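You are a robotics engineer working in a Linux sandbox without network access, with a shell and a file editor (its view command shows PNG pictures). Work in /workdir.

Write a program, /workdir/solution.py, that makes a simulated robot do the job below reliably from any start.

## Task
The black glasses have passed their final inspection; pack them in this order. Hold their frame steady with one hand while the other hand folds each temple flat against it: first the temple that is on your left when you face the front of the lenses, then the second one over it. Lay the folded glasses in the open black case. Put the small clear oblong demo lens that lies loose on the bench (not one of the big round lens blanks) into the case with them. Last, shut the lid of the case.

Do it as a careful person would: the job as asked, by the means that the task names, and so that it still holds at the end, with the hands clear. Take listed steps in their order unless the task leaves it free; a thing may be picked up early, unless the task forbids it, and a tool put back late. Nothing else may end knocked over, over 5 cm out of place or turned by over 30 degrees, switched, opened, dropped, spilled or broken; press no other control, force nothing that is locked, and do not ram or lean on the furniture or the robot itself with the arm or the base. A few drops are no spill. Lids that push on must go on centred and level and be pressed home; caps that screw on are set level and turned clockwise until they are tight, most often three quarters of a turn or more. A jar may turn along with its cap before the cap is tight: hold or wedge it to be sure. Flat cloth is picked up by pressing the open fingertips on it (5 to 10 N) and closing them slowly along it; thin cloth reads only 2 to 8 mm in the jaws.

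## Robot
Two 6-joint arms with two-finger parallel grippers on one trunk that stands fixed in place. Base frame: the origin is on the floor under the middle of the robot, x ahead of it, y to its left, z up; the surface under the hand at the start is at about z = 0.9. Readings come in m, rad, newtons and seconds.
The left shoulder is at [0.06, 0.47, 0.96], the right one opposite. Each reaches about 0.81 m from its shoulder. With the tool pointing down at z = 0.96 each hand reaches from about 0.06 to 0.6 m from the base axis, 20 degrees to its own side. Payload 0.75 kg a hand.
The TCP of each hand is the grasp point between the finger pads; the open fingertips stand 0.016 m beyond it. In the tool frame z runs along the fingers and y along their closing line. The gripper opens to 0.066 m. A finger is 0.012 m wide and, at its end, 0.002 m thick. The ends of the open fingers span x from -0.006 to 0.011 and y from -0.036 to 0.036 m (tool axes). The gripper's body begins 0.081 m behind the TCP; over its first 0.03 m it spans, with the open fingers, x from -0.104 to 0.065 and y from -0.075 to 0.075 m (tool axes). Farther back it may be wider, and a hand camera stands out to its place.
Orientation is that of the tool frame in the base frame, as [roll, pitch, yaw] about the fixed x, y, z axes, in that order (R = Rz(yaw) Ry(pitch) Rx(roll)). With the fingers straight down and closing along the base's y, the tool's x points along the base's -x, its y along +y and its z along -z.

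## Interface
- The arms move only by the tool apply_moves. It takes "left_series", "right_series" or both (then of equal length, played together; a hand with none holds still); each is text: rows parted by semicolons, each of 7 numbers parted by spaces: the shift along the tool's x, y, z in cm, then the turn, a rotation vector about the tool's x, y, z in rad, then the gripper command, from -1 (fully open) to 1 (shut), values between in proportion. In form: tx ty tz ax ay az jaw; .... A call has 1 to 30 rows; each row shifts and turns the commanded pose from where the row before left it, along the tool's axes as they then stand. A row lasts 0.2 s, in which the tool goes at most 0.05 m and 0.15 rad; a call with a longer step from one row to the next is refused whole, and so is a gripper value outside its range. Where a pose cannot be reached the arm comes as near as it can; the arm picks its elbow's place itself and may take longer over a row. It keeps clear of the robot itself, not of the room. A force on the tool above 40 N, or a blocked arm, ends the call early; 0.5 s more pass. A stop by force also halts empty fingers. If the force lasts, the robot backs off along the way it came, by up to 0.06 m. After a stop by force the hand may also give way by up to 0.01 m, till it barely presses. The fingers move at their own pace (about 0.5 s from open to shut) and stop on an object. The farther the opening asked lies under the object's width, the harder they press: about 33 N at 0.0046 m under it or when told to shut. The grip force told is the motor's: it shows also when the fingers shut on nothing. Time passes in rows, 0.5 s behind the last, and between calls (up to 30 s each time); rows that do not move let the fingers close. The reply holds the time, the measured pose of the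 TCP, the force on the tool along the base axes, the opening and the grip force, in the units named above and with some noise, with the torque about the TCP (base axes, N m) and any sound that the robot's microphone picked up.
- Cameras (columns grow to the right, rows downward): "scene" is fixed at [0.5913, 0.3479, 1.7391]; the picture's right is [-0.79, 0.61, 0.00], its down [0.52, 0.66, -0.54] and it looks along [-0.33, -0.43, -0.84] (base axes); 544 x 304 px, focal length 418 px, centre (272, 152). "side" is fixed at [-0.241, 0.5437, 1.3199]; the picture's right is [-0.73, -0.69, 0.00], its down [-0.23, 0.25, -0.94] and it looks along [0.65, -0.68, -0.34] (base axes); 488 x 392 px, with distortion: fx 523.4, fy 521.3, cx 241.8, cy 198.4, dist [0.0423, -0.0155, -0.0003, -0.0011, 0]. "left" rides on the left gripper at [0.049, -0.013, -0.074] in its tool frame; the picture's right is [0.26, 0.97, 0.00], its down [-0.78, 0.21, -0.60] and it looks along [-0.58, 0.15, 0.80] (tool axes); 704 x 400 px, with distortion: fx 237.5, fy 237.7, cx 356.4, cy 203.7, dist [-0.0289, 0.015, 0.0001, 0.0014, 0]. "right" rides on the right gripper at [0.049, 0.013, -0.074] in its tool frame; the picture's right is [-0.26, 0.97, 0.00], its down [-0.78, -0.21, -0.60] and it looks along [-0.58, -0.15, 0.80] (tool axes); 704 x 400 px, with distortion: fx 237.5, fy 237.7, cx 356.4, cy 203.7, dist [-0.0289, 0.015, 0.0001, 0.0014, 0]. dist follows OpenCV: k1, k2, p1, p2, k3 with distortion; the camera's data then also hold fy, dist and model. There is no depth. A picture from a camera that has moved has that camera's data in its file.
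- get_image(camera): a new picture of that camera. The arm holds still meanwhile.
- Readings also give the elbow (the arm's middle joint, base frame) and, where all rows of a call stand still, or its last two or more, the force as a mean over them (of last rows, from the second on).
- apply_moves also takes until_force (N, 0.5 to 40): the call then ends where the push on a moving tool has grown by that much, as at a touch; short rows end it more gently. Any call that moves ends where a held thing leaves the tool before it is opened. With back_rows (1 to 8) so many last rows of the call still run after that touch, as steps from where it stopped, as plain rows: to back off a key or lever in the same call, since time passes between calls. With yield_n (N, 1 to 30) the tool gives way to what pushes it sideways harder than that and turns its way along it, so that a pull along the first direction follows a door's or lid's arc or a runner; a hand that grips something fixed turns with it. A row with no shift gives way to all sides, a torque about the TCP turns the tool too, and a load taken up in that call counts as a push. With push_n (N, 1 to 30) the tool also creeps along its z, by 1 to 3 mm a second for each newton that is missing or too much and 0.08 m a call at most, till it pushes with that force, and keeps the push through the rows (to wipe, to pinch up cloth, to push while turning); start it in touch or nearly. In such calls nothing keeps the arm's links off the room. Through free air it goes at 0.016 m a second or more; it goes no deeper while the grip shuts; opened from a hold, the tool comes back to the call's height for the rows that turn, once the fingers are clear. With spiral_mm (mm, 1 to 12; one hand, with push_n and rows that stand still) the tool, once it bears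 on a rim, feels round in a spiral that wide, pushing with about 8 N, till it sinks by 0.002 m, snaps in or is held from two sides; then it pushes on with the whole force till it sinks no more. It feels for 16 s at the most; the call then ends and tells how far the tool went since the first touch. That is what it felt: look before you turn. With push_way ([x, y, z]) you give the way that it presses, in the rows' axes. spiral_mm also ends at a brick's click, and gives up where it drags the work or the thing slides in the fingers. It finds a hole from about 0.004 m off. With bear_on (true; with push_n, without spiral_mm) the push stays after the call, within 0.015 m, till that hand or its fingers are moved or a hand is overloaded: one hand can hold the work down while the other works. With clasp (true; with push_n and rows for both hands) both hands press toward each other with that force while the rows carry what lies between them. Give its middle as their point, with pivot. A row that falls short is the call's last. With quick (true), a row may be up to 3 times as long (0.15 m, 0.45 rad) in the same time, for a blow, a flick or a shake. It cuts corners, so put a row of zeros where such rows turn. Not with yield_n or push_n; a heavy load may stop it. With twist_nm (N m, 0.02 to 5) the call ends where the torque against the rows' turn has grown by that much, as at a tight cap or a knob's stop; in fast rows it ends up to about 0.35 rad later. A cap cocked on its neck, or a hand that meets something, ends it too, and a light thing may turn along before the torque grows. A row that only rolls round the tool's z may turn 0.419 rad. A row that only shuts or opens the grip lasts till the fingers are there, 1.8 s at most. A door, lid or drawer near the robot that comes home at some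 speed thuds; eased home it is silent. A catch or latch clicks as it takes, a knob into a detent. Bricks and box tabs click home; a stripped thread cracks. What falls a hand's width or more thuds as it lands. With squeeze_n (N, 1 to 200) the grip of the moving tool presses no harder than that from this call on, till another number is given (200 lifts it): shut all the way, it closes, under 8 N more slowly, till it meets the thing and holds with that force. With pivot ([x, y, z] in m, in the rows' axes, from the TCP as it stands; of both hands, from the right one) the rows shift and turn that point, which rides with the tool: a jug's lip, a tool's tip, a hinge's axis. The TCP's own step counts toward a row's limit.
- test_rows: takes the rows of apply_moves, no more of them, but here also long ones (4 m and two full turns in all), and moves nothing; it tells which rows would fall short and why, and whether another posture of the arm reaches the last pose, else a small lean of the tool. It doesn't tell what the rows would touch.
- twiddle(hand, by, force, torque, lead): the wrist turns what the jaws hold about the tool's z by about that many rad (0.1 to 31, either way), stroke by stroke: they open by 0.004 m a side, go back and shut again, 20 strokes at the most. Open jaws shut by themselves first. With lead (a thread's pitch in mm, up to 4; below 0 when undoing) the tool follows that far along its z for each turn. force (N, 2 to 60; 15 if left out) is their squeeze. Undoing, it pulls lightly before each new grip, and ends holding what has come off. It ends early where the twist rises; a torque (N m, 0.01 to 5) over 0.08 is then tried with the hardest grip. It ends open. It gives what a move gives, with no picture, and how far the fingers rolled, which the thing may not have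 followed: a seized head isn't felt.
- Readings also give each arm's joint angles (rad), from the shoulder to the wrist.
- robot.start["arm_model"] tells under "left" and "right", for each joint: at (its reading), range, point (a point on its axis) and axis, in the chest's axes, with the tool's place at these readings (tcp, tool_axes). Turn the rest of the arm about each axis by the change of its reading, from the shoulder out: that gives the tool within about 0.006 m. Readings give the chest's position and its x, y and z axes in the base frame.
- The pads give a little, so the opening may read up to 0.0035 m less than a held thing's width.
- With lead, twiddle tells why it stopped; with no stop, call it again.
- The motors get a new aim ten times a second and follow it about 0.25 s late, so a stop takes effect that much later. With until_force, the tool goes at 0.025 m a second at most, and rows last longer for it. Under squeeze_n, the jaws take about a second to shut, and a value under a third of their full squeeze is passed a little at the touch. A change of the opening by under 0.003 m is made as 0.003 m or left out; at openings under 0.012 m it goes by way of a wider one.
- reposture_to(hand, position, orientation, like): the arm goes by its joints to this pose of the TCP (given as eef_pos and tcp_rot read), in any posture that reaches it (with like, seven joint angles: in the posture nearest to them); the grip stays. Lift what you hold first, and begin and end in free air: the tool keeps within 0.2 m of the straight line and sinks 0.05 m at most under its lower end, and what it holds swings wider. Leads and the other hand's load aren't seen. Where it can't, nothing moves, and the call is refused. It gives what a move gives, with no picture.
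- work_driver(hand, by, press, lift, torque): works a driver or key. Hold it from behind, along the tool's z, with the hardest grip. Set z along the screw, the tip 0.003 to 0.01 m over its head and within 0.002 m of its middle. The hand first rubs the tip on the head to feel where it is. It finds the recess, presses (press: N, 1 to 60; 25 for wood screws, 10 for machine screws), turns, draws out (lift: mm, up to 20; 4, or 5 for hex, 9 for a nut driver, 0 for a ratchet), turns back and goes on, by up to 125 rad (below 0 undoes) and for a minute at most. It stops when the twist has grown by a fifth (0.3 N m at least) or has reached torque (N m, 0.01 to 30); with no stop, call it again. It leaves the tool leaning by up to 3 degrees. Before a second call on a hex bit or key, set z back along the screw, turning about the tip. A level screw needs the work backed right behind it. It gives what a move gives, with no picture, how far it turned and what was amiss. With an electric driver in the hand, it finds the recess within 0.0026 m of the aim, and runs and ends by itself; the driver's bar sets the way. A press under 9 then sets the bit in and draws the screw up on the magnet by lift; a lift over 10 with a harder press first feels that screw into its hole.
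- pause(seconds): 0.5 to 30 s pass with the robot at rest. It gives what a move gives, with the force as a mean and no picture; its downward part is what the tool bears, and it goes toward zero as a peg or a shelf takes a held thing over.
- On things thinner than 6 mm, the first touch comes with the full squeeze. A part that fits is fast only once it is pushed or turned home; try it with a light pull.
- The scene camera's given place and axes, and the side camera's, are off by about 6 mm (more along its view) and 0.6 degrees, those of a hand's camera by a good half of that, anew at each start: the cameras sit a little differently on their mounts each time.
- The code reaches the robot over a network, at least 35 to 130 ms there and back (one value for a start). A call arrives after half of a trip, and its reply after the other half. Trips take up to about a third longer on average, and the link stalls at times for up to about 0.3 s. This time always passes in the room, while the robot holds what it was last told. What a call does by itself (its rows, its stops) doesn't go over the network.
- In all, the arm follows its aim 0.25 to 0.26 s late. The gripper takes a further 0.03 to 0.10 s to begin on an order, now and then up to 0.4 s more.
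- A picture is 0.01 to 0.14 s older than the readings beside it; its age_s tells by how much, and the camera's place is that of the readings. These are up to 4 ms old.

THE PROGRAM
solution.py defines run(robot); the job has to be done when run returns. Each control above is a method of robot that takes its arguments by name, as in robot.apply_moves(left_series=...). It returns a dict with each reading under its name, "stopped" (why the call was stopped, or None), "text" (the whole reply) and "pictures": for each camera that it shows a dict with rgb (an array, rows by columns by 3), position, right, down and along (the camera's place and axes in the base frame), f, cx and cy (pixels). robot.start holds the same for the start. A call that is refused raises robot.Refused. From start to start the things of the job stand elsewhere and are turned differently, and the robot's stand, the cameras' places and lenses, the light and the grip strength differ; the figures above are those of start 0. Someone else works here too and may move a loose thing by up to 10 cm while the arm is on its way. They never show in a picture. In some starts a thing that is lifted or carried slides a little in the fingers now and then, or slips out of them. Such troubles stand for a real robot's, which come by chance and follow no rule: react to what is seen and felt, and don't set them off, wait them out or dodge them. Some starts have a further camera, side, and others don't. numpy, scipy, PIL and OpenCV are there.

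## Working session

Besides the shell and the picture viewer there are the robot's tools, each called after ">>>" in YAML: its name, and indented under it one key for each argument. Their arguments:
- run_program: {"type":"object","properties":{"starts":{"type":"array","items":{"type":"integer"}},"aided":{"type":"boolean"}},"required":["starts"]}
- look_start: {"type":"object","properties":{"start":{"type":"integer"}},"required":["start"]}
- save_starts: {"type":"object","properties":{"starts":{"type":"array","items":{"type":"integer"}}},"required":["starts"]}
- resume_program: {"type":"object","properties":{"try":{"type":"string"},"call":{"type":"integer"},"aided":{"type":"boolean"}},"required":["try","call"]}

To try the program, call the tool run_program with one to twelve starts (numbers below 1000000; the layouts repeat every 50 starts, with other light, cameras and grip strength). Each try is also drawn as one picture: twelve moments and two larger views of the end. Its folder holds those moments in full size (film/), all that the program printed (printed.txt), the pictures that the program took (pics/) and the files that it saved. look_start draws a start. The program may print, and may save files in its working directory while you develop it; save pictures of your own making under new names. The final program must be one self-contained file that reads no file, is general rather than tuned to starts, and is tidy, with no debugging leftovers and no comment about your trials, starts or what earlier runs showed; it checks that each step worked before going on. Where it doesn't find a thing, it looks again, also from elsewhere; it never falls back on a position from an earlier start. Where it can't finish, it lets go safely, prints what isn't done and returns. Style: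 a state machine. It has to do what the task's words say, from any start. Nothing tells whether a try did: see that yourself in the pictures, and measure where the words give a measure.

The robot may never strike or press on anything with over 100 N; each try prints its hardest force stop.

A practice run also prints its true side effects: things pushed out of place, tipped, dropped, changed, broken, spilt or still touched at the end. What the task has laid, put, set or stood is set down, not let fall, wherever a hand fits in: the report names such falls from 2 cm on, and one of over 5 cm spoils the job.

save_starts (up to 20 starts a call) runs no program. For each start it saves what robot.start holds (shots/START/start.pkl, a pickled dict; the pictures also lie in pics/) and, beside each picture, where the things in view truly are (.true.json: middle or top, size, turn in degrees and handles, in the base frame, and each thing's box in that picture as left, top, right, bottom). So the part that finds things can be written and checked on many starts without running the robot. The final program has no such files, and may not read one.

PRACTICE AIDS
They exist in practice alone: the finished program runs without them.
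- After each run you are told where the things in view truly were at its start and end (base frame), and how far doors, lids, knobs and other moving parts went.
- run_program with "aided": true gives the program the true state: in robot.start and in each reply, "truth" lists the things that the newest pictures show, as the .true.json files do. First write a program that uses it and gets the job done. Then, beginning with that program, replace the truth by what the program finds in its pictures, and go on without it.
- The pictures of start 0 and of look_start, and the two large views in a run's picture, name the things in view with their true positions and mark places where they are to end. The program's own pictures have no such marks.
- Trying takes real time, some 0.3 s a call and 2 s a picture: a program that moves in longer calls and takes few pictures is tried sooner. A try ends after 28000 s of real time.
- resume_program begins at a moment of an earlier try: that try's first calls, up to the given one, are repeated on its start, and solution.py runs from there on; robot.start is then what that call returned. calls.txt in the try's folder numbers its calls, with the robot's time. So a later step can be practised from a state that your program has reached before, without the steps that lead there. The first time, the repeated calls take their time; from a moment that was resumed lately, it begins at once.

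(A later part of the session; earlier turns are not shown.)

>>> run_program:
  starts: [189,213,221,265,233,214,232,187,234,210]
  aided: true

```text
start 189: the program ran to its end; ended at 360 s after 210 calls; force stops 0; side effects: none; picture: runs/043_start189/film.png
truly, at the start (base frame, m): glasses middle [0.377, -0.067, 0.918], turned -140.0 degrees; left temple middle [0.476, -0.076, 0.907], turned to 0.0 degrees (shut 0.0, open 89.0); right temple middle [0.37, -0.167, 0.907], turned to 0.0 degrees (shut 0.0, open 89.0); black glasses case top [0.456, 0.245, 0.903], turned -42.0 degrees; demo lens middle [0.424, -0.185, 0.902], turned -1.0 degrees; glasses case middle [0.457, 0.246, 0.915], turned -42.0 degrees; black case lid middle [0.507, 0.303, 0.946], turned to 138.0 degrees (shut 0.0, open 138.0); order card middle [0.591, -0.517, 1.148], turned -89.0 degrees; lens cloth middle [0.412, -0.625, 0.901], its own corners [[0.4, -0.551, 0.903], [0.348, -0.665, 0.902], [0.423, -0.697, 0.903], [0.473, -0.584, 0.9]], 97% lying open; used lens block middle [0.484, -0.655, 0.904], turned -90.0 degrees; spray button middle [0.62, 0.064, 0.982], slid to -0.0 (shut 0.0, open 0.005); lens spray middle [0.62, 0.064, 0.938], turned -90.0 degrees; lens envelope middle [0.598, -0.028, 0.9], turned -92.0 degrees
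truly, at the end (base frame, m): glasses middle [0.444, 0.229, 0.921], turned -43.0 degrees; left temple middle [0.45, 0.238, 0.91], turned to 89.0 degrees (shut 0.0, open 89.0); right temple middle [0.456, 0.239, 0.91], turned to 85.2 degrees (shut 0.0, open 89.0); black glasses case top [0.451, 0.238, 0.903], turned -42.0 degrees; demo lens middle [0.461, 0.249, 0.911], turned -42.0 degrees; glasses case middle [0.452, 0.239, 0.915], turned -42.0 degrees; black case lid middle [0.452, 0.239, 0.944], turned to 0.2 degrees (shut 0.0, open 138.0); lens cloth middle [0.412, -0.625, 0.901], its own corners [[0.4, -0.551, 0.903], [0.348, -0.665, 0.902], [0.423, -0.697, 0.903], [0.473, -0.584, 0.9]], 97% lying open; order card middle [0.591, -0.517, 1.148], turned -89.0 degrees; paper towel middle [0.517, 0.591, 0.902], its own corners [[0.433, 0.703, 0.904], [0.424, 0.485, 0.901], [0.6, 0.477, 0.9], [0.61, 0.696, 0.9]], 100% lying open
truly, parts that move: left temple turns from 0 (shut) to 89 (open) degrees: 0 at the start, 0 to 89 on the way, 89 at the end; right temple turns from 0 (shut) to 89 (open) degrees: 0 at the start, 0 to 85.2 on the way, 85.2 at the end; black case lid turns from 0 (shut) to 138 (open) degrees: 138 at the start, 0.2 to 138 on the way, 0.2 at the end; spray button slides from 0 (shut) to 5 (open) mm: -0 at the start, -0 to -0 on the way, -0 at the end; pliers handle turns from 0 (shut) to 30 (open) degrees: 0 at the start, 0 to 0 on the way, 0 at the end; edger window slides from 0 (shut) to 200 (open) mm: -0 at the start, -0 to -0 on the way, -0 at the end
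TAKE_LENS: lost track of the demo lens: seen elsewhere
The glasses and the lens are packed, and the case is shut.

start 213: the program ran to its end; ended at 383 s after 234 calls; force stops 0; side effects: none; picture: runs/043_start213/film.png
truly, at the start (base frame, m): glasses middle [0.291, -0.03, 0.918], turned -105.0 degrees; left temple middle [0.378, 0.018, 0.907], turned to 0.0 degrees (shut 0.0, open 89.0); right temple middle [0.341, -0.116, 0.907], turned to 0.0 degrees (shut 0.0, open 89.0); black glasses case top [0.44, 0.222, 0.903], turned -137.0 degrees; demo lens middle [0.38, -0.287, 0.902], turned 13.0 degrees; glasses case middle [0.441, 0.221, 0.915], turned -137.0 degrees; black case lid middle [0.493, 0.166, 0.946], turned to 138.0 degrees (shut 0.0, open 138.0); order card middle [0.541, -0.467, 1.148], turned -89.0 degrees; lens cloth middle [0.362, -0.575, 0.901], its own corners [[0.35, -0.501, 0.903], [0.298, -0.615, 0.902], [0.373, -0.647, 0.903], [0.423, -0.534, 0.9]], 97% lying open; used lens block middle [0.434, -0.605, 0.904], turned -90.0 degrees; spray button middle [0.57, 0.114, 0.982], slid to -0.0 (shut 0.0, open 0.005); lens spray middle [0.57, 0.114, 0.938], turned -90.0 degrees; lens envelope middle [0.548, 0.022, 0.9], turned -92.0 degrees; lid middle [0.656, 0.05, 1.037], turned -82.0 degrees; lens envelope middle [0.547, -0.07, 0.9], turned -91.0 degrees
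truly, at the end (base frame, m): glasses middle [0.43, 0.23, 0.921], turned -138.0 degrees; left temple middle [0.439, 0.224, 0.91], turned to 89.0 degrees (shut 0.0, open 89.0); right temple middle [0.439, 0.218, 0.91], turned to 85.2 degrees (shut 0.0, open 89.0); black glasses case top [0.437, 0.225, 0.903], turned -137.0 degrees; demo lens middle [0.449, 0.213, 0.911], turned 44.0 degrees; glasses case middle [0.438, 0.224, 0.915], turned -137.0 degrees; black case lid middle [0.438, 0.224, 0.944], turned to 0.2 degrees (shut 0.0, open 138.0); lens cloth middle [0.362, -0.575, 0.901], its own corners [[0.35, -0.501, 0.903], [0.298, -0.615, 0.902], [0.373, -0.647, 0.903], [0.423, -0.534, 0.9]], 97% lying open; order card middle [0.541, -0.467, 1.148], turned -89.0 degrees; used lens block middle [0.434, -0.605, 0.904], turned -90.0 degrees; spray button middle [0.57, 0.114, 0.982], slid to -0.0 (shut 0.0, open 0.005); lens spray middle [0.57, 0.114, 0.938], turned -90.0 degrees
truly, parts that move: left temple turns from 0 (shut) to 89 (open) degrees: 0 at the start, 0 to 89 on the way, 89 at the end; right temple turns from 0 (shut) to 89 (open) degrees: 0 at the start, 0 to 85.2 on the way, 85.2 at the end; black case lid turns from 0 (shut) to 138 (open) degrees: 138 at the start, 0.2 to 138 on the way, 0.2 at the end; spray button slides from 0 (shut) to 5 (open) mm: -0 at the start, -0 to -0 on the way, -0 at the end; pliers handle turns from 0 (shut) to 30 (open) degrees: 0 at the start, 0 to 0 on the way, 0 at the end
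SET_DOWN: a move was cut short: stopped in row 13 (right hand): the held thing left the tool; the commanded pose is now the measured one
RECOVER: lost track of the demo lens: slipped out of the fingers
TAKE_LENS: lost track of the demo lens: seen elsewhere
The glasses and the lens are packed, and the case is shut.

start 221: the program ran to its end; ended at 349 s after 194 calls; force stops 0; side effects: none; picture: runs/043_start221/film.png
truly, at the start (base frame, m): glasses middle [0.398, 0.06, 0.918], turned -104.0 degrees; left temple middle [0.484, 0.111, 0.907], turned to 0.0 degrees (shut 0.0, open 89.0); right temple middle [0.451, -0.025, 0.907], turned to 0.0 degrees (shut 0.0, open 89.0); black glasses case top [0.45, 0.264, 0.903], turned -19.0 degrees; demo lens middle [0.476, -0.222, 0.902], turned -162.0 degrees; glasses case middle [0.45, 0.266, 0.915], turned -19.0 degrees; black case lid middle [0.475, 0.337, 0.946], turned to 138.0 degrees (shut 0.0, open 138.0); lens cloth middle [0.412, -0.525, 0.901], its own corners [[0.4, -0.451, 0.903], [0.348, -0.565, 0.902], [0.423, -0.597, 0.903], [0.473, -0.484, 0.9]], 97% lying open; order card middle [0.591, -0.417, 1.148], turned -89.0 degrees; used lens block middle [0.484, -0.555, 0.904], turned -90.0 degrees; spray button middle [0.62, 0.164, 0.982], slid to -0.0 (shut 0.0, open 0.005); lens spray middle [0.62, 0.164, 0.938], turned -90.0 degrees; lens envelope middle [0.598, 0.072, 0.9], turned -92.0 degrees
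truly, at the end (base frame, m): glasses middle [0.449, 0.271, 0.921], turned 162.0 degrees; left temple middle [0.448, 0.26, 0.91], turned to 89.0 degrees (shut 0.0, open 89.0); right temple middle [0.442, 0.257, 0.91], turned to 85.2 degrees (shut 0.0, open 89.0); black glasses case top [0.448, 0.259, 0.903], turned -19.0 degrees; demo lens middle [0.445, 0.246, 0.911], turned -16.0 degrees; glasses case middle [0.449, 0.26, 0.915], turned -19.0 degrees; black case lid middle [0.448, 0.26, 0.944], turned to 0.2 degrees (shut 0.0, open 138.0); lens cloth middle [0.412, -0.525, 0.901], its own corners [[0.4, -0.451, 0.903], [0.348, -0.565, 0.902], [0.423, -0.597, 0.903], [0.473, -0.484, 0.9]], 97% lying open; used lens block middle [0.484, -0.555, 0.904], turned -90.0 degrees; order card middle [0.591, -0.417, 1.148], turned -89.0 degrees; spray button middle [0.62, 0.164, 0.982], slid to -0.0 (shut 0.0, open 0.005)
truly, parts that move: left temple turns from 0 (shut) to 89 (open) degrees: 0 at the start, 0 to 89 on the way, 89 at the end; right temple turns from 0 (shut) to 89 (open) degrees: 0 at the start, 0 to 85.2 on the way, 85.2 at the end; black case lid turns from 0 (shut) to 138 (open) degrees: 138 at the start, 0.2 to 138 on the way, 0.2 at the end; spray button slides from 0 (shut) to 5 (open) mm: -0 at the start, -0 to -0 on the way, -0 at the end; pliers handle turns from 0 (shut) to 30 (open) degrees: 0 at the start, 0 to 0 on the way, 0 at the end; edger window slides from 0 (shut) to 200 (open) mm: -0 at the start, -0 to -0 on the way, -0 at the end
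STOW_LENS: a move was cut short: stopped in row 13 (left hand): the held thing left the tool; the commanded pose is now the measured one
RECOVER: lost track of the demo lens: slipped out of the fingers
The glasses and the lens are packed, and the case is shut.

start 265: the program ran to its end; ended at 355 s after 207 calls; force stops 0; side effects: none; picture: runs/043_start265/film.png
truly, at the start (base frame, m): glasses middle [0.492, -0.064, 0.918], turned 107.0 degrees; left temple middle [0.444, -0.152, 0.907], turned to 0.0 degrees (shut 0.0, open 89.0); right temple middle [0.404, -0.017, 0.907], turned to 0.0 degrees (shut 0.0, open 89.0); black glasses case top [0.507, 0.21, 0.903], turned -92.0 degrees; demo lens middle [0.414, -0.197, 0.902], turned 173.0 degrees; glasses case middle [0.509, 0.21, 0.915], turned -92.0 degrees; black case lid middle [0.584, 0.207, 0.946], turned to 138.0 degrees (shut 0.0, open 138.0); spray button middle [0.62, 0.064, 0.982], slid to -0.0 (shut 0.0, open 0.005); lens envelope middle [0.597, -0.12, 0.9], turned -92.0 degrees; lens spray middle [0.62, 0.064, 0.938], turned -90.0 degrees; lens envelope middle [0.598, -0.028, 0.9], turned -92.0 degrees
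truly, at the end (base frame, m): glasses middle [0.521, 0.204, 0.921], turned 89.0 degrees; left temple middle [0.51, 0.202, 0.91], turned to 89.0 degrees (shut 0.0, open 89.0); right temple middle [0.506, 0.206, 0.91], turned to 85.2 degrees (shut 0.0, open 89.0); black glasses case top [0.511, 0.207, 0.903], turned -94.0 degrees; demo lens middle [0.497, 0.205, 0.912], turned 89.0 degrees; glasses case middle [0.513, 0.207, 0.915], turned -94.0 degrees; black case lid middle [0.512, 0.207, 0.944], turned to 0.2 degrees (shut 0.0, open 138.0); lens cloth middle [0.412, -0.625, 0.901], its own corners [[0.4, -0.551, 0.903], [0.348, -0.665, 0.902], [0.423, -0.697, 0.903], [0.472, -0.584, 0.9]], 97% lying open; order card middle [0.591, -0.517, 1.148], turned -89.0 degrees
truly, parts that move: left temple turns from 0 (shut) to 89 (open) degrees: 0 at the start, 0 to 89 on the way, 89 at the end; right temple turns from 0 (shut) to 89 (open) degrees: 0 at the start, 0 to 85.2 on the way, 85.2 at the end; black case lid turns from 0 (shut) to 138 (open) degrees: 138 at the start, 0.2 to 138 on the way, 0.2 at the end; spray button slides from 0 (shut) to 5 (open) mm: -0 at the start, -0 to -0 on the way, -0 at the end; pliers handle turns from 0 (shut) to 30 (open) degrees: 0 at the start, 0 to 0 on the way, 0 at the end; edger window slides from 0 (shut) to 200 (open) mm: -0 at the start, -0 to -0 on the way, -0 at the end
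The glasses and the lens are packed, and the case is shut.

start 233: the program ran to its end; ended at 373 s after 208 calls; force stops 0; side effects: none; picture: runs/043_start233/film.png
truly, at the start (base frame, m): glasses middle [0.36, -0.115, 0.918], turned -132.0 degrees; left temple middle [0.46, -0.11, 0.907], turned to 0.0 degrees (shut 0.0, open 89.0); right temple middle [0.367, -0.215, 0.907], turned to 0.0 degrees (shut 0.0, open 89.0); black glasses case top [0.428, 0.088, 0.903], turned -86.0 degrees; demo lens middle [0.407, -0.368, 0.902], turned -100.0 degrees; glasses case middle [0.43, 0.088, 0.915], turned -86.0 degrees; black case lid middle [0.505, 0.094, 0.946], turned to 138.0 degrees (shut 0.0, open 138.0); paper towel middle [0.517, 0.541, 0.902], its own corners [[0.433, 0.653, 0.904], [0.424, 0.435, 0.901], [0.6, 0.427, 0.9], [0.61, 0.646, 0.9]], 100% lying open; edger window middle [0.671, 0.547, 1.207], slid to -0.0 (shut 0.0, open 0.2); lens envelope middle [0.597, -0.17, 0.9], turned -91.0 degrees; spray button middle [0.62, 0.014, 0.982], slid to -0.0 (shut 0.0, open 0.005); lens envelope middle [0.598, -0.078, 0.9], turned -92.0 degrees
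truly, at the end (base frame, m): glasses middle [0.434, 0.089, 0.921], turned 96.0 degrees; left temple middle [0.423, 0.086, 0.91], turned to 89.0 degrees (shut 0.0, open 89.0); right temple middle [0.419, 0.09, 0.91], turned to 85.2 degrees (shut 0.0, open 89.0); black glasses case top [0.421, 0.091, 0.903], turned -86.0 degrees; demo lens middle [0.408, 0.089, 0.911], turned -83.0 degrees; glasses case middle [0.422, 0.091, 0.915], turned -86.0 degrees; black case lid middle [0.422, 0.091, 0.944], turned to 0.2 degrees (shut 0.0, open 138.0); paper towel middle [0.517, 0.541, 0.902], its own corners [[0.433, 0.653, 0.904], [0.424, 0.435, 0.901], [0.6, 0.427, 0.9], [0.61, 0.646, 0.9]], 100% lying open; lens cloth middle [0.412, -0.675, 0.901], its own corners [[0.4, -0.601, 0.903], [0.348, -0.715, 0.902], [0.423, -0.747, 0.903], [0.473, -0.634, 0.9]], 97% lying open; order card middle [0.591, -0.567, 1.148], turned -89.0 degrees
truly, parts that move: left temple turns from 0 (shut) to 89 (open) degrees: 0 at the start, 0 to 89 on the way, 89 at the end; right temple turns from 0 (shut) to 89 (open) degrees: 0 at the start, 0 to 85.2 on the way, 85.2 at the end; black case lid turns from 0 (shut) to 138 (open) degrees: 138 at the start, 0.2 to 138 on the way, 0.2 at the end; edger window slides from 0 (shut) to 200 (open) mm: -0 at the start, -0 to -0 on the way, -0 at the end; spray button slides from 0 (shut) to 5 (open) mm: -0 at the start, -0 to -0 on the way, -0 at the end; pliers handle turns from 0 (shut) to 30 (open) degrees: 0 at the start, 0 to 0 on the way, 0 at the end
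The glasses and the lens are packed, and the case is shut.

start 214: the program ran to its end; ended at 308 s after 180 calls; force stops 0; side effects: none; picture: runs/043_start214/film.png
truly, at the start (base frame, m): glasses middle [0.295, -0.096, 0.918], turned -94.0 degrees; left temple middle [0.37, -0.031, 0.907], turned to 0.0 degrees (shut 0.0, open 89.0); right temple middle [0.361, -0.171, 0.907], turned to 0.0 degrees (shut 0.0, open 89.0); black glasses case top [0.376, 0.2, 0.903], turned 63.0 degrees; demo lens middle [0.398, -0.357, 0.902], turned 54.0 degrees; glasses case middle [0.375, 0.201, 0.915], turned 63.0 degrees; black case lid middle [0.307, 0.235, 0.946], turned to 138.0 degrees (shut 0.0, open 138.0); spray button middle [0.57, 0.014, 0.982], slid to -0.0 (shut 0.0, open 0.005); lens spray middle [0.57, 0.014, 0.938], turned -90.0 degrees; lens envelope middle [0.547, -0.17, 0.9], turned -92.0 degrees; lens envelope middle [0.548, -0.078, 0.9], turned -92.0 degrees; lid middle [0.656, -0.05, 1.037], turned -82.0 degrees; precision screwdriver middle [0.609, -0.028, 0.904], turned -29.0 degrees; rinse bottle middle [0.656, -0.05, 0.97], turned -82.0 degrees
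truly, at the end (base frame, m): glasses middle [0.386, 0.196, 0.921], turned 62.0 degrees; left temple middle [0.375, 0.199, 0.91], turned to 89.0 degrees (shut 0.0, open 89.0); right temple middle [0.374, 0.205, 0.91], turned to 85.2 degrees (shut 0.0, open 89.0); black glasses case top [0.375, 0.198, 0.903], turned 63.0 degrees; demo lens middle [0.361, 0.202, 0.911], turned -115.0 degrees; glasses case middle [0.374, 0.199, 0.915], turned 63.0 degrees; black case lid middle [0.374, 0.199, 0.944], turned to 0.2 degrees (shut 0.0, open 138.0); paper towel middle [0.467, 0.54, 0.902], its own corners [[0.383, 0.653, 0.904], [0.374, 0.435, 0.901], [0.551, 0.427, 0.9], [0.56, 0.646, 0.9]], 100% lying open; order card middle [0.541, -0.567, 1.148], turned -89.0 degrees; lens cloth middle [0.362, -0.675, 0.901], its own corners [[0.35, -0.601, 0.903], [0.298, -0.715, 0.902], [0.373, -0.747, 0.903], [0.422, -0.634, 0.9]], 97% lying open; lens envelope middle [0.547, -0.17, 0.9], turned -92.0 degrees; used lens block middle [0.434, -0.705, 0.904], turned -90.0 degrees; backing strip middle [0.634, -0.296, 0.9], turned -94.0 degrees; edger window middle [0.621, 0.547, 1.207], slid to -0.0 (shut 0.0, open 0.2); pliers handle middle [0.639, -0.295, 0.905], turned to 0.0 degrees (shut 0.0, open 30.0)
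truly, parts that move: left temple turns from 0 (shut) to 89 (open) degrees: 0 at the start, 0 to 89 on the way, 89 at the end; right temple turns from 0 (shut) to 89 (open) degrees: 0 at the start, 0 to 85.2 on the way, 85.2 at the end; black case lid turns from 0 (shut) to 138 (open) degrees: 138 at the start, 0.2 to 138 on the way, 0.2 at the end; spray button slides from 0 (shut) to 5 (open) mm: -0 at the start, -0 to -0 on the way, -0 at the end; pliers handle turns from 0 (shut) to 30 (open) degrees: 0 at the start, 0 to 0 on the way, 0 at the end; edger window slides from 0 (shut) to 200 (open) mm: -0 at the start, -0 to -0 on the way, -0 at the end
The glasses and the lens are packed, and the case is shut.

start 232: the program ran to its end; ended at 349 s after 200 calls; force stops 0; side effects: none; picture: runs/043_start232/film.png
truly, at the start (base frame, m): glasses middle [0.369, -0.051, 0.918], turned -51.0 degrees; left temple middle [0.38, 0.048, 0.907], turned to 0.0 degrees (shut 0.0, open 89.0); right temple middle [0.468, -0.061, 0.907], turned to 0.0 degrees (shut 0.0, open 89.0); black glasses case top [0.5, 0.125, 0.903], turned -47.0 degrees; demo lens middle [0.423, -0.192, 0.902], turned -34.0 degrees; glasses case middle [0.501, 0.126, 0.915], turned -47.0 degrees; black case lid middle [0.557, 0.177, 0.946], turned to 138.0 degrees (shut 0.0, open 138.0); spray button middle [0.62, 0.064, 0.982], slid to -0.0 (shut 0.0, open 0.005); lens envelope middle [0.597, -0.12, 0.9], turned -92.0 degrees; lens envelope middle [0.598, -0.028, 0.9], turned -92.0 degrees; lens spray middle [0.62, 0.064, 0.938], turned -90.0 degrees
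truly, at the end (base frame, m): glasses middle [0.492, 0.114, 0.921], turned -45.0 degrees; left temple middle [0.498, 0.122, 0.91], turned to 89.0 degrees (shut 0.0, open 89.0); right temple middle [0.504, 0.122, 0.91], turned to 85.2 degrees (shut 0.0, open 89.0); black glasses case top [0.499, 0.124, 0.903], turned -45.0 degrees; demo lens middle [0.51, 0.137, 0.91], turned 131.0 degrees; glasses case middle [0.5, 0.125, 0.915], turned -45.0 degrees; black case lid middle [0.5, 0.124, 0.944], turned to 0.2 degrees (shut 0.0, open 138.0); lens cloth middle [0.412, -0.625, 0.901], its own corners [[0.4, -0.551, 0.903], [0.348, -0.665, 0.902], [0.423, -0.697, 0.903], [0.472, -0.584, 0.9]], 97% lying open; order card middle [0.591, -0.517, 1.148], turned -89.0 degrees; paper towel middle [0.517, 0.59, 0.902], its own corners [[0.433, 0.703, 0.904], [0.424, 0.485, 0.901], [0.601, 0.477, 0.9], [0.61, 0.696, 0.9]], 100% lying open; used lens block middle [0.484, -0.655, 0.904], turned -90.0 degrees
truly, parts that move: left temple turns from 0 (shut) to 89 (open) degrees: 0 at the start, 0 to 89 on the way, 89 at the end; right temple turns from 0 (shut) to 89 (open) degrees: 0 at the start, 0 to 85.2 on the way, 85.2 at the end; black case lid turns from 0 (shut) to 138 (open) degrees: 138 at the start, 0.2 to 138 on the way, 0.2 at the end; spray button slides from 0 (shut) to 5 (open) mm: -0 at the start, -0 to -0 on the way, -0 at the end; pliers handle turns from 0 (shut) to 30 (open) degrees: 0 at the start, 0 to 0 on the way, 0 at the end
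FOLD_FIRST: the glasses have turned in the fingers
The glasses and the lens are packed, and the case is shut.

start 187: the program ran to its end; ended at 380 s after 224 calls; force stops 0; side effects: none; picture: runs/043_start187/film.png
truly, at the start (base frame, m): glasses middle [0.275, -0.036, 0.918], turned -94.0 degrees; left temple middle [0.35, 0.029, 0.907], turned to 0.0 degrees (shut 0.0, open 89.0); right temple middle [0.342, -0.11, 0.907], turned to 0.0 degrees (shut 0.0, open 89.0); black glasses case top [0.394, 0.224, 0.903], turned -174.0 degrees; demo lens middle [0.378, -0.211, 0.902], turned -154.0 degrees; glasses case middle [0.394, 0.222, 0.915], turned -174.0 degrees; black case lid middle [0.402, 0.147, 0.946], turned to 138.0 degrees (shut 0.0, open 138.0); spray button middle [0.57, 0.114, 0.982], slid to -0.0 (shut 0.0, open 0.005); lens spray middle [0.57, 0.114, 0.938], turned -90.0 degrees; lens envelope middle [0.547, -0.07, 0.9], turned -92.0 degrees; lens envelope middle [0.548, 0.022, 0.9], turned -92.0 degrees; lid middle [0.656, 0.05, 1.037], turned -82.0 degrees; precision screwdriver middle [0.609, 0.072, 0.904], turned -29.0 degrees; rinse bottle middle [0.656, 0.05, 0.97], turned -82.0 degrees
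truly, at the end (base frame, m): glasses middle [0.391, 0.231, 0.921], turned -175.0 degrees; left temple middle [0.394, 0.22, 0.91], turned to 89.0 degrees (shut 0.0, open 89.0); right temple middle [0.39, 0.216, 0.91], turned to 85.2 degrees (shut 0.0, open 89.0); black glasses case top [0.393, 0.223, 0.903], turned -175.0 degrees; demo lens middle [0.394, 0.204, 0.911], turned -173.0 degrees; glasses case middle [0.393, 0.221, 0.915], turned -175.0 degrees; black case lid middle [0.393, 0.222, 0.944], turned to 0.2 degrees (shut 0.0, open 138.0); lens cloth middle [0.362, -0.575, 0.901], its own corners [[0.35, -0.501, 0.903], [0.298, -0.615, 0.902], [0.373, -0.647, 0.903], [0.422, -0.534, 0.9]], 97% lying open; order card middle [0.541, -0.467, 1.148], turned -89.0 degrees; used lens block middle [0.434, -0.605, 0.904], turned -90.0 degrees; spray button middle [0.57, 0.114, 0.982], slid to -0.0 (shut 0.0, open 0.005); lens spray middle [0.57, 0.114, 0.938], turned -90.0 degrees
truly, parts that move: left temple turns from 0 (shut) to 89 (open) degrees: 0 at the start, 0 to 89 on the way, 89 at the end; right temple turns from 0 (shut) to 89 (open) degrees: 0 at the start, 0 to 85.2 on the way, 85.2 at the end; black case lid turns from 0 (shut) to 138 (open) degrees: 138 at the start, 0.2 to 138 on the way, 0.2 at the end; spray button slides from 0 (shut) to 5 (open) mm: -0 at the start, -0 to -0 on the way, -0 at the end; pliers handle turns from 0 (shut) to 30 (open) degrees: 0 at the start, 0 to 0 on the way, 0 at the end
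SET_DOWN: a move was cut short: stopped in row 8 (right hand): the held thing left the tool; the commanded pose is now the measured one
RECOVER: lost track of the demo lens: slipped out of the fingers
STOW_LENS: a move was cut short: stopped in row 30 (left hand): the held thing left the tool; the commanded pose is now the measured one
RECOVER: lost track of the demo lens: slipped out of the fingers
The glasses and the lens are packed, and the case is shut.

start 234: the program ran to its end; ended at 371 s after 211 calls; force stops 0; side effects: none; picture: runs/043_start234/film.png
truly, at the start (base frame, m): glasses middle [0.375, -0.023, 0.918], turned -72.0 degrees; left temple middle [0.421, 0.066, 0.907], turned to 0.0 degrees (shut 0.0, open 89.0); right temple middle [0.464, -0.067, 0.907], turned to 0.0 degrees (shut 0.0, open 89.0); black glasses case top [0.433, 0.196, 0.903], turned 95.0 degrees; demo lens middle [0.452, -0.152, 0.902], turned -82.0 degrees; glasses case middle [0.431, 0.196, 0.915], turned 95.0 degrees; black case lid middle [0.356, 0.189, 0.946], turned to 138.0 degrees (shut 0.0, open 138.0); lens cloth middle [0.462, -0.575, 0.901], its own corners [[0.45, -0.501, 0.903], [0.398, -0.615, 0.902], [0.473, -0.647, 0.903], [0.523, -0.534, 0.9]], 97% lying open; order card middle [0.641, -0.467, 1.148], turned -89.0 degrees; used lens block middle [0.534, -0.605, 0.904], turned -90.0 degrees; spray button middle [0.67, 0.114, 0.982], slid to -0.0 (shut 0.0, open 0.005); lens spray middle [0.67, 0.114, 0.938], turned -90.0 degrees
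truly, at the end (base frame, m): glasses middle [0.45, 0.206, 0.921], turned 94.0 degrees; left temple middle [0.44, 0.203, 0.91], turned to 88.9 degrees (shut 0.0, open 89.0); right temple middle [0.435, 0.207, 0.91], turned to 84.8 degrees (shut 0.0, open 89.0); black glasses case top [0.443, 0.2, 0.903], turned 95.0 degrees; demo lens middle [0.424, 0.199, 0.911], turned -84.0 degrees; glasses case middle [0.441, 0.2, 0.915], turned 95.0 degrees; black case lid middle [0.442, 0.2, 0.944], turned to 0.2 degrees (shut 0.0, open 138.0); lens cloth middle [0.462, -0.575, 0.901], its own corners [[0.45, -0.501, 0.903], [0.398, -0.615, 0.902], [0.473, -0.647, 0.903], [0.523, -0.534, 0.9]], 97% lying open; order card middle [0.641, -0.467, 1.148], turned -89.0 degrees; used lens block middle [0.534, -0.605, 0.904], turned -90.0 degrees
truly, parts that move: left temple turns from 0 (shut) to 89 (open) degrees: 0 at the start, 0 to 89 on the way, 88.9 at the end; right temple turns from 0 (shut) to 89 (open) degrees: 0 at the start, 0 to 85.2 on the way, 84.8 at the end; black case lid turns from 0 (shut) to 138 (open) degrees: 138 at the start, 0.2 to 138 on the way, 0.2 at the end; spray button slides from 0 (shut) to 5 (open) mm: -0 at the start, -0 to -0 on the way, -0 at the end; pliers handle turns from 0 (shut) to 30 (open) degrees: 0 at the start, 0 to 0 on the way, 0 at the end
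FOLD_SECOND: the glasses have slid in the fingers
FOLD_SECOND: the glasses have turned in the fingers
FOLD_SECOND: the glasses have turned in the fingers
The glasses and the lens are packed, and the case is shut.

start 210: the program ran to its end; ended at 336 s after 177 calls; force stops 0; side effects: none; picture: runs/043_start210/film.png
truly, at the start (base frame, m): glasses middle [0.449, -0.147, 0.918], turned 101.0 degrees; left temple middle [0.393, -0.229, 0.907], turned to 0.0 degrees (shut 0.0, open 89.0); right temple middle [0.366, -0.092, 0.907], turned to 0.0 degrees (shut 0.0, open 89.0); black glasses case top [0.407, 0.067, 0.903], turned 127.0 degrees; demo lens middle [0.345, -0.274, 0.902], turned -105.0 degrees; glasses case middle [0.406, 0.066, 0.915], turned 127.0 degrees; black case lid middle [0.345, 0.021, 0.946], turned to 138.0 degrees (shut 0.0, open 138.0); paper towel middle [0.467, 0.54, 0.902], its own corners [[0.383, 0.653, 0.904], [0.374, 0.435, 0.901], [0.551, 0.427, 0.9], [0.56, 0.646, 0.9]], 100% lying open; edger window middle [0.621, 0.547, 1.207], slid to -0.0 (shut 0.0, open 0.2); lens envelope middle [0.547, -0.17, 0.9], turned -92.0 degrees; lens envelope middle [0.548, -0.078, 0.9], turned -92.0 degrees; spray button middle [0.57, 0.014, 0.982], slid to -0.0 (shut 0.0, open 0.005); lid middle [0.656, -0.05, 1.037], turned -82.0 degrees; lens spray middle [0.57, 0.014, 0.938], turned -90.0 degrees; rinse bottle middle [0.656, -0.05, 0.97], turned -82.0 degrees; backing strip middle [0.634, -0.296, 0.9], turned -94.0 degrees
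truly, at the end (base frame, m): glasses middle [0.42, 0.077, 0.921], turned 127.0 degrees; left temple middle [0.412, 0.069, 0.91], turned to 88.9 degrees (shut 0.0, open 89.0); right temple middle [0.406, 0.07, 0.91], turned to 85.0 degrees (shut 0.0, open 89.0); black glasses case top [0.413, 0.07, 0.903], turned 128.0 degrees; demo lens middle [0.399, 0.058, 0.91], turned -51.0 degrees; glasses case middle [0.411, 0.07, 0.915], turned 128.0 degrees; black case lid middle [0.412, 0.07, 0.944], turned to 0.2 degrees (shut 0.0, open 138.0); paper towel middle [0.467, 0.54, 0.902], its own corners [[0.383, 0.653, 0.904], [0.374, 0.435, 0.901], [0.551, 0.427, 0.9], [0.56, 0.646, 0.9]], 100% lying open; lens cloth middle [0.362, -0.675, 0.901], its own corners [[0.35, -0.601, 0.903], [0.298, -0.715, 0.902], [0.373, -0.747, 0.903], [0.422, -0.634, 0.9]], 97% lying open; lens envelope middle [0.547, -0.17, 0.9], turned -92.0 degrees; edger window middle [0.621, 0.547, 1.207], slid to -0.0 (shut 0.0, open 0.2)
truly, parts that move: left temple turns from 0 (shut) to 89 (open) degrees: 0 at the start, 0 to 89 on the way, 88.9 at the end; right temple turns from 0 (shut) to 89 (open) degrees: 0 at the start, 0 to 85.2 on the way, 85 at the end; black case lid turns from 0 (shut) to 138 (open) degrees: 138 at the start, 0.2 to 138 on the way, 0.2 at the end; edger window slides from 0 (shut) to 200 (open) mm: -0 at the start, -0 to -0 on the way, -0 at the end; spray button slides from 0 (shut) to 5 (open) mm: -0 at the start, -0 to -0 on the way, -0 at the end; pliers handle turns from 0 (shut) to 30 (open) degrees: 0 at the start, 0 to 0 on the way, 0 at the end
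The glasses and the lens are packed, and the case is shut.
```

```bash
cd /workdir/dev && ./mk.sh final && wc /workdir/solution.py && python3 -c "import ast;ast.parse(open('/workdir/solution.py').read())" && grep -n "spy\|truth\|open(" /workdir/solution.py | head -20; cat mk.sh
```

```text
  2145  11664 100729 /workdir/solution.py
#!/bin/bash
# mk.sh [run call [exp.py]] : traced build;  mk.sh final : the clean program
cd /workdir/dev
if [ "$1" = final ]; then cat parts/p* > ../solution.py; else cat parts/p* spy.py $3 > ../solution.py; [ -n "$2" ] && echo "RESUME=('$1',$2)" >> ../solution.py; fi
python3 -m py_compile ../solution.py
```

```bash
cd /workdir && sed -n 1,420p solution.py
```

```text
"""Fold a pair of glasses, pack them and a demo lens into their case, and shut the lid.

The arms first survey the bench and calibrate themselves from those pictures. Each thing is
found by fitting its shape to the hand cameras' pictures, and is fitted again from close by
before and after it is handled. The job itself is the state machine at the end of the file.
"""
import collections
import contextlib
import copy
import enum
import itertools

import cv2
import numpy as np
from numpy import radians as rad
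from numpy.linalg import norm
from scipy import ndimage
from scipy.interpolate import CubicSpline
from scipy.spatial import cKDTree
from scipy.spatial.transform import Rotation


class Setback(Exception):
    """A step did not work out; the state machine decides how to go on."""


class Blocked(Setback):
    """There is no room for a step, as far as is known."""


# ---------------------------------------------------------------- geometry

UP = np.array([0.0, 0.0, 1.0])
DOWN = np.diag([-1.0, 1.0, -1.0])  # tool axes with the fingers straight down
MIRROR = np.diag([1.0, -1, 1, 1])  # from the robot's left side to its right


def rx(a):
    c, s = np.cos(a), np.sin(a)
    return np.array([[1, 0, 0], [0, c, -s], [0, s, c]])


def ry(a):
    c, s = np.cos(a), np.sin(a)
    return np.array([[c, 0, s], [0, 1, 0], [-s, 0, c]])


def rz(a):
    c, s = np.cos(a), np.sin(a)
    return np.array([[c, -s, 0], [s, c, 0], [0, 0, 1]])


def turn(vector):
    return cv2.Rodrigues(np.array(vector, float))[0]


def turn_of(axes):
    return Rotation.from_matrix(axes[:3, :3]).as_rotvec()


def frame(axes=np.eye(3), origin=(0, 0, 0)):
    pose = np.eye(4)
    pose[:3, :3], pose[:3, 3] = axes, origin
    return pose


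def inverse(pose):
    return frame(pose[:3, :3].T, -pose[:3, :3].T @ pose[:3, 3])


def carry(pose, points):
    """Points given in a frame, in the axes that the frame itself is given in."""
    return np.asarray(points) @ pose[:3, :3].T + pose[:3, 3]


def shifted(pose, by):
    return frame(pose[:3, :3], pose[:3, 3] + by)


def backed(pose, by):
    """A tool pose drawn back along the fingers."""
    return shifted(pose, -by * pose[:3, 2])


def about(axes, point):
    """The turn by these axes round a point."""
    return frame(axes, point - axes @ point)


def apart(a, b):
    """Distance and angle between two poses."""
    return norm(a[:3, 3] - b[:3, 3]), norm(turn_of(a[:3, :3].T @ b[:3, :3]))


def between(a, b, share):
    """The pose that lies some share of the way from a to b."""
    spin = turn_of(a[:3, :3].T @ b[:3, :3])
    return frame(a[:3, :3] @ turn(spin * share), a[:3, 3] + (b[:3, 3] - a[:3, 3]) * share)


def straight(a, b, step, angle=0.1):
    """Poses on the straight way from a (left out) to b."""
    distance, swing = apart(a, b)
    count = int(max(1, np.ceil(distance / step), np.ceil(swing / angle)))
    return [between(a, b, share) for share in np.arange(1, count + 1) / count]


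def unit(vectors):
    return vectors / np.maximum(norm(vectors, axis=-1, keepdims=True), 1e-12)


def wrap(angle):
    return (angle + np.pi) % (2 * np.pi) - np.pi


def heading(pose):
    return np.arctan2(pose[1, 0], pose[0, 0])


def curve(knots, count, closed=False):
    """Evenly spaced points on a smooth curve through knots given in millimetres."""
    knots = np.array(knots + knots[:1] if closed else knots, float) / 1000
    spline = CubicSpline(np.linspace(0, 1, len(knots)), knots,
                         bc_type="periodic" if closed else "natural")
    dense = spline(np.linspace(0, 1, 400))
    run = np.r_[0, np.cumsum(norm(np.diff(dense, axis=0), axis=1))]
    at = np.linspace(0, run[-1], count, endpoint=not closed)
    return np.column_stack([np.interp(at, run, column) for column in dense.T])


# ---------------------------------------------------------------- the arms

UPPER_ARM, UPPER_BEND, FOREARM, HAND = np.hypot(0.3, 0.06), np.arctan2(0.06, 0.3), 0.3, 0.2
TIP = 0.0163  # the fingertips stand this far beyond the TCP
TIPS = np.array([0.003, 0, TIP])  # the point midway between them
WIDEST = 0.066
# Joint ranges used here: inside the hard limits, and away from a straight elbow or wrist.
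LOWEST = np.array([-2.9, -1.6, 0.66, -1.9, 0.33, -2.93])
HIGHEST = np.array([2.9, 1.15, 2.9, 1.9, 2.1, 2.93])
FINGER_BALLS = np.array([[0.002, 0.003, 0.009, 0.007], [0.001, 0.006, -0.002, 0.011],
                         [-0.001, 0.009, -0.017, 0.016], [-0.003, 0.012, -0.035, 0.022],
                         [-0.005, 0.015, -0.056, 0.030]])
BODY_BALLS = np.array(
    [[x, y, -0.091, 0.021] for x in (-0.019, 0.011) for y in np.linspace(-0.06, 0.06, 6)]
    + [[0.05, 0.013, -0.077, 0.014], [0.05, -0.013, -0.077, 0.014], [-0.045, 0, -0.108, 0.02],
       [-0.076, 0.008, -0.103, 0.029], [-0.076, -0.008, -0.103, 0.029]]
    + [[-0.005, 0, z, 0.035] for z in (-0.125, -0.15, -0.175, -0.2)])
FINGERS = 2 * len(FINGER_BALLS)


class Arm:
    """One arm: its kinematics, its calibration, and where it is and is aimed."""

    def __init__(self, side, start):
        self.side = side
        model = start["arm_model"][side]
        self.shoulder = np.add(start["chest position"], model["point"][1])
        self.signs = np.array([-1.0, 1, 1, -1, 1, -1]) if side == "left" else np.ones(6)
        self.zero = np.zeros(6)  # what the true joint angles have over the read ones
        self.take_readings(start)
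        self.aim_here()
        self.opening = WIDEST
        self.told_mount = inverse(self.forward(self.read)) @ camera_pose(start["pictures"][side])
        self.mount = self.told_mount

    def take_readings(self, reply):
        axes = Rotation.from_euler("xyz", reply[self.side + "_tcp_rot"]).as_matrix()
        self.read = self.solve(frame(axes, reply[self.side + "_eef_pos"]),
                               np.delete(reply[self.side + "_joint angles"], 2))
        self.width = reply[self.side + "_gripper_width"]
        self.upthrust = reply[self.side + "_force"][2]

    def aim_here(self):
        """Note that the command now lies where the arm is."""
        self.aim = self.read.copy()
        self.bias = -self.sag(self.joints)
        self.sense = np.zeros(6)  # the way that each joint last moved

    @property
    def joints(self):
        return self.read + self.zero

    @property
    def pose(self):
        return self.forward(self.joints)

    def chain(self, joints):
        """The elbow's place, the wrist's place and the tool's pose."""
        q = joints * self.signs
        waist = rz(q[0])
        elbow = self.shoulder + (waist @ ry(q[1] + UPPER_BEND))[:, 2] * UPPER_ARM
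        axes = waist @ ry(q[1] + q[2])
        wrist = elbow + axes[:, 2] * FOREARM
        axes = axes @ rz(q[3]) @ ry(q[4]) @ rz(q[5])
        return elbow, wrist, frame(axes, wrist + axes[:, 2] * HAND)

    def forward(self, joints):
        return self.chain(joints)[2]

    def solve(self, pose, near=None):
        """Joint angles for a pose; one that is too far off gives a straight elbow."""
        x, y, z = pose[:3, 3] - pose[:3, 2] * HAND - self.shoulder
        out = np.hypot(x, y)
        span = np.hypot(out, z)
        cosine = (UPPER_ARM ** 2 + span ** 2 - FOREARM ** 2) / (2 * UPPER_ARM * span)
        waist = np.arctan2(y, x)
        upper = np.arctan2(out, z) - np.arccos(min(cosine, 1.0))
        fore = np.arctan2(out - UPPER_ARM * np.sin(upper), z - UPPER_ARM * np.cos(upper))
        w = (rz(waist) @ ry(fore)).T @ pose[:3, :3]
        q = self.signs * [waist, upper - UPPER_BEND, fore - upper + UPPER_BEND,
                          np.arctan2(w[1, 2], w[0, 2]), np.arccos(np.clip(w[2, 2], -1, 1)),
                          np.arctan2(w[2, 1], -w[2, 0])]
        return q if near is None else near + wrap(q - near)

    def trace(self, poses):
        """Joint angles for a run of poses; no joint jumps by a whole turn."""
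        return list(np.unwrap([self.solve(pose) for pose in poses], axis=0))

    def in_reach(self, pose):
        """The pose, leant toward the shoulder about the fingertips as far as the reach asks."""
        tips = carry(pose, TIPS)
        axis = unit(np.cross(tips - self.shoulder, UP))
        for angle in rad(np.arange(0, 40, 2)):
            leant = about(turn(axis * angle), tips) @ pose
            if self.solve(leant)[2] > LOWEST[2] + 0.1:
                return leant
        return pose

    def balls(self, joints, width):
        """Balls (x, y, z, radius) that cover the fingers, the hand and the forearm."""
        elbow, wrist, pose = self.chain(joints)
        finger = FINGER_BALLS + [0, width / 2, 0, 0]
        hand = np.vstack([finger, finger * [1, -1, 1, 1], BODY_BALLS])
        hand[:, :3] = carry(pose, hand[:, :3])
        forearm = [[*(wrist + (elbow - wrist) * t), 0.035] for t in (0.12, 0.25, 0.4, 0.6)]
        return np.vstack([hand, forearm])

    def sag(self, joints):
        """How far the aim has to lead each joint to bear the arm's weight."""
        return rad([0, 0.78 - 3.1 * self.stretch(joints), 0, 0, 0, 0])

    def friction(self, joints):
        """How far the aim has to lead each joint to keep it moving."""
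        return rad([0.14, 0.42 + 1.57 * self.stretch(joints), 0.45, 0.26, 0.28, 0.32])

    @staticmethod
    def stretch(joints):
        return UPPER_ARM * np.sin(joints[1] + UPPER_BEND) + FOREARM * np.sin(joints[1] + joints[2])

    def aims_for(self, path):
        """Aims that make the soft joints follow a path of true joint angles."""
        aims, last = [], self.joints
        for joints in path:
            moved = np.abs(joints - last) > 0.0015
            self.sense = np.where(moved, np.sign(joints - last), self.sense)
            last = np.where(moved, joints, last)
            aims.append(joints - self.zero + self.bias + self.sag(joints)
                        + self.sense * self.friction(joints))
        return aims

    def excess_lag(self):
        """How much farther the joints lag behind their aim than they do in free air."""
        return self.aim - self.read - self.bias - self.sag(self.joints) - self.sense * self.friction(self.joints)

    @property
    def strain(self):
        """How far the hand would move on if nothing held it back."""
        return apart(self.forward(self.joints + self.excess_lag()), self.pose)[0]

    def learn_lag(self):
        self.bias += 0.6 * self.excess_lag()

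    def row(self, aim):
        """The text of the row that takes the command on to this aim."""
        step = inverse(self.forward(self.aim)) @ self.forward(aim)
        self.aim = aim
        numbers = [*step[:3, 3] * 100, *turn_of(step), 1 - 2 * self.opening / WIDEST]
        return " ".join(f"{number:.5f}" for number in numbers)

    def swing(self, a, b, step=0.03, angle=0.11):
        """Joint angles from a (left out) to b, all joints moving evenly."""
        distance, swing = apart(self.forward(a), self.forward(b))
        count = int(max(1, np.ceil(distance / step), np.ceil(swing / angle),
                        np.ceil(np.abs(b - a).max() / (1.4 * angle))))
        return [a + (b - a) * t for t in np.arange(1, count + 1) / count]


def leeway(joints):
    """How far the nearest joint is from the end of its range."""
    return min((joints - LOWEST).min(), (HIGHEST - joints).min())


def gap(balls, others):
    """The least distance between two sets of balls."""
    between = norm(balls[:, None, :3] - others[None, :, :3], axis=2)
    return (between - balls[:, None, 3] - others[None, :, 3]).min()


class Body:
    """The robot: moves its arms and takes pictures."""

    def __init__(self, robot):
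        self.robot = robot
        self.left, self.right = Arm("left", robot.start), Arm("right", robot.start)
        self.arms = (self.left, self.right)
        self.clicked = False  # whether a catch has been heard

    def other(self, arm):
        return self.right if arm is self.left else self.left

    def send(self, aims, rest=0, **options):
        """Lead each arm's command through its list of aims, and then hold still for some rows."""
        steps = {arm: [] for arm in aims}
        for arm, targets in aims.items():
            for a, b in zip([arm.aim] + targets, targets):
                steps[arm] += arm.swing(a, b, 0.046, 0.14)
        count = max(len(row) for row in steps.values()) + rest
        for first in range(0, count, 30):
            numbers = range(first, min(count, first + 30))
            series = {arm.side + "_series": ";".join(arm.row(row[min(k, len(row) - 1)]) for k in numbers)
                      for arm, row in steps.items()}
            reply = self.robot.apply_moves(**series, **options)
            self.clicked |= "heard: click" in reply["text"]
            for arm in self.arms:
                arm.take_readings(reply)
            if reply["stopped"] or any(np.abs(arm.aim - arm.read).max() > 0.12 for arm in aims):
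                for arm in aims:
                    arm.aim_here()
                raise Setback(f"a move was cut short: {reply['stopped']}")

    def follow(self, paths, free=True, rest=1):
        """Move arms along paths of true joint angles; free tells that they end in free air."""
        self.send({arm: arm.aims_for(path) for arm, path in paths.items()}, rest)
        if free:
            for arm in paths:
                arm.learn_lag()

    def settle(self, arm, joints, within):
        """Work off what friction has left between the hand and where it should be, unless it touches first."""
        goal = arm.forward(joints)
        before = None
        for _ in range(5):
            distance, angle = apart(arm.pose, goal)
            if distance + 0.02 * angle < within:
                break
            if distance > 0.009 and before is not None:
                raise Setback(f"the {arm.side} hand is held up")
            if arm.strain > 0.009:
                return
            error = joints - arm.joints
            off = np.abs(error) * [0.5, 0.5, 0.35, 0.2, 0.2, 0.03] > 0.3 * within
            back = off & (np.sign(error) != arm.sense)
            stuck = np.zeros(6) if before is None else np.abs(arm.read - before) < 0.2 * np.abs(error)
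            slack = np.sign(error) * arm.friction(joints) * np.where(back, 1.7, 0.15 * stuck)
            arm.sense = np.where(off, np.sign(error), arm.sense)
            before = arm.read
            self.send({arm: [arm.aim + off * (error + slack)]}, rest=1)
        arm.learn_lag()

    def glide(self, arm, poses, step=0.02, within=None, free=True):
        """Take the tool through poses in straight lines."""
        way = []
        for a, b in zip([arm.pose] + poses, poses):
            way += straight(a, b, step, 5 * step)
        path = arm.trace([arm.pose] + way)[1:]
        if min(leeway(joints) for joints in path) < -0.09:
            raise Setback(f"the {arm.side} arm cannot go that way")
        self.follow({arm: path}, free)
        if within:
            self.settle(arm, path[-1], within)

    def jaws(self, arm, opening, squeeze=200):
        """Open or shut the fingers and wait till they stand."""
        arm.opening = min(opening, WIDEST)
        for _ in range(4):
            before = arm.width
            with contextlib.suppress(Setback):  # a fingertip that catches on the bench stops the call
                self.send({arm: [arm.aim]}, rest=1, squeeze_n=squeeze)
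                if min(abs(arm.width - before), abs(arm.width - arm.opening)) < 0.001:
                    break

    def look(self, arm):
        picture = self.robot.get_image(camera=arm.side)["pictures"][arm.side]
        arm.read = arm.solve(camera_pose(picture) @ inverse(arm.told_mount), arm.read)
        return View(picture, arm, self.other(arm))


# ---------------------------------------------------------------- pictures

# Convex parts of a finger, as seen from the hand's camera: x, y beyond its inner tip, z.
FINGER_PARTS = [
    np.array([[-0.003, 0, TIP], [0.008, 0, TIP], [0.008, 0.002, TIP], [-0.003, 0.002, TIP],
              [-0.028, 0.003, -0.04], [0.019, 0.003, -0.04], [0.019, 0.024, -0.04], [-0.028, 0.024, -0.04]]),
    np.array([[x, y, z] for y in (0.003, 0.027) for x, z in
              ((-0.028, -0.04), (0.018, -0.037), (0.026, -0.046), (0.027, -0.056), (0.018, -0.072),
               (-0.036, -0.072))])]


def camera_pose(picture):
    u, _, v = np.linalg.svd(np.column_stack([picture["right"], picture["down"], picture["along"]]))
    return frame(u @ v, picture["position"])


def sample(image, pixels):
    """Values of a float image at fractional pixels; NaN outside it."""
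    flat = pixels.reshape(-1, 2).astype(np.float32)
    padded = np.pad(flat, ((0, 256 - len(flat) % 256), (0, 0))).reshape(-1, 256, 2)
    values = cv2.remap(image, padded, None, cv2.INTER_LINEAR, borderValue=np.nan)
    return values.ravel()[:len(flat)].reshape(pixels.shape[:-1])


def fixed(pixels):
    """Pixels in the fixed-point form that OpenCV draws with shift=3."""
    return np.round(np.clip(pixels, -4000, 4000) * 8).astype(np.int32)


class View:
    """A hand camera's picture, with the pose that it was truly taken from."""

    def __init__(self, picture, arm, other):
```

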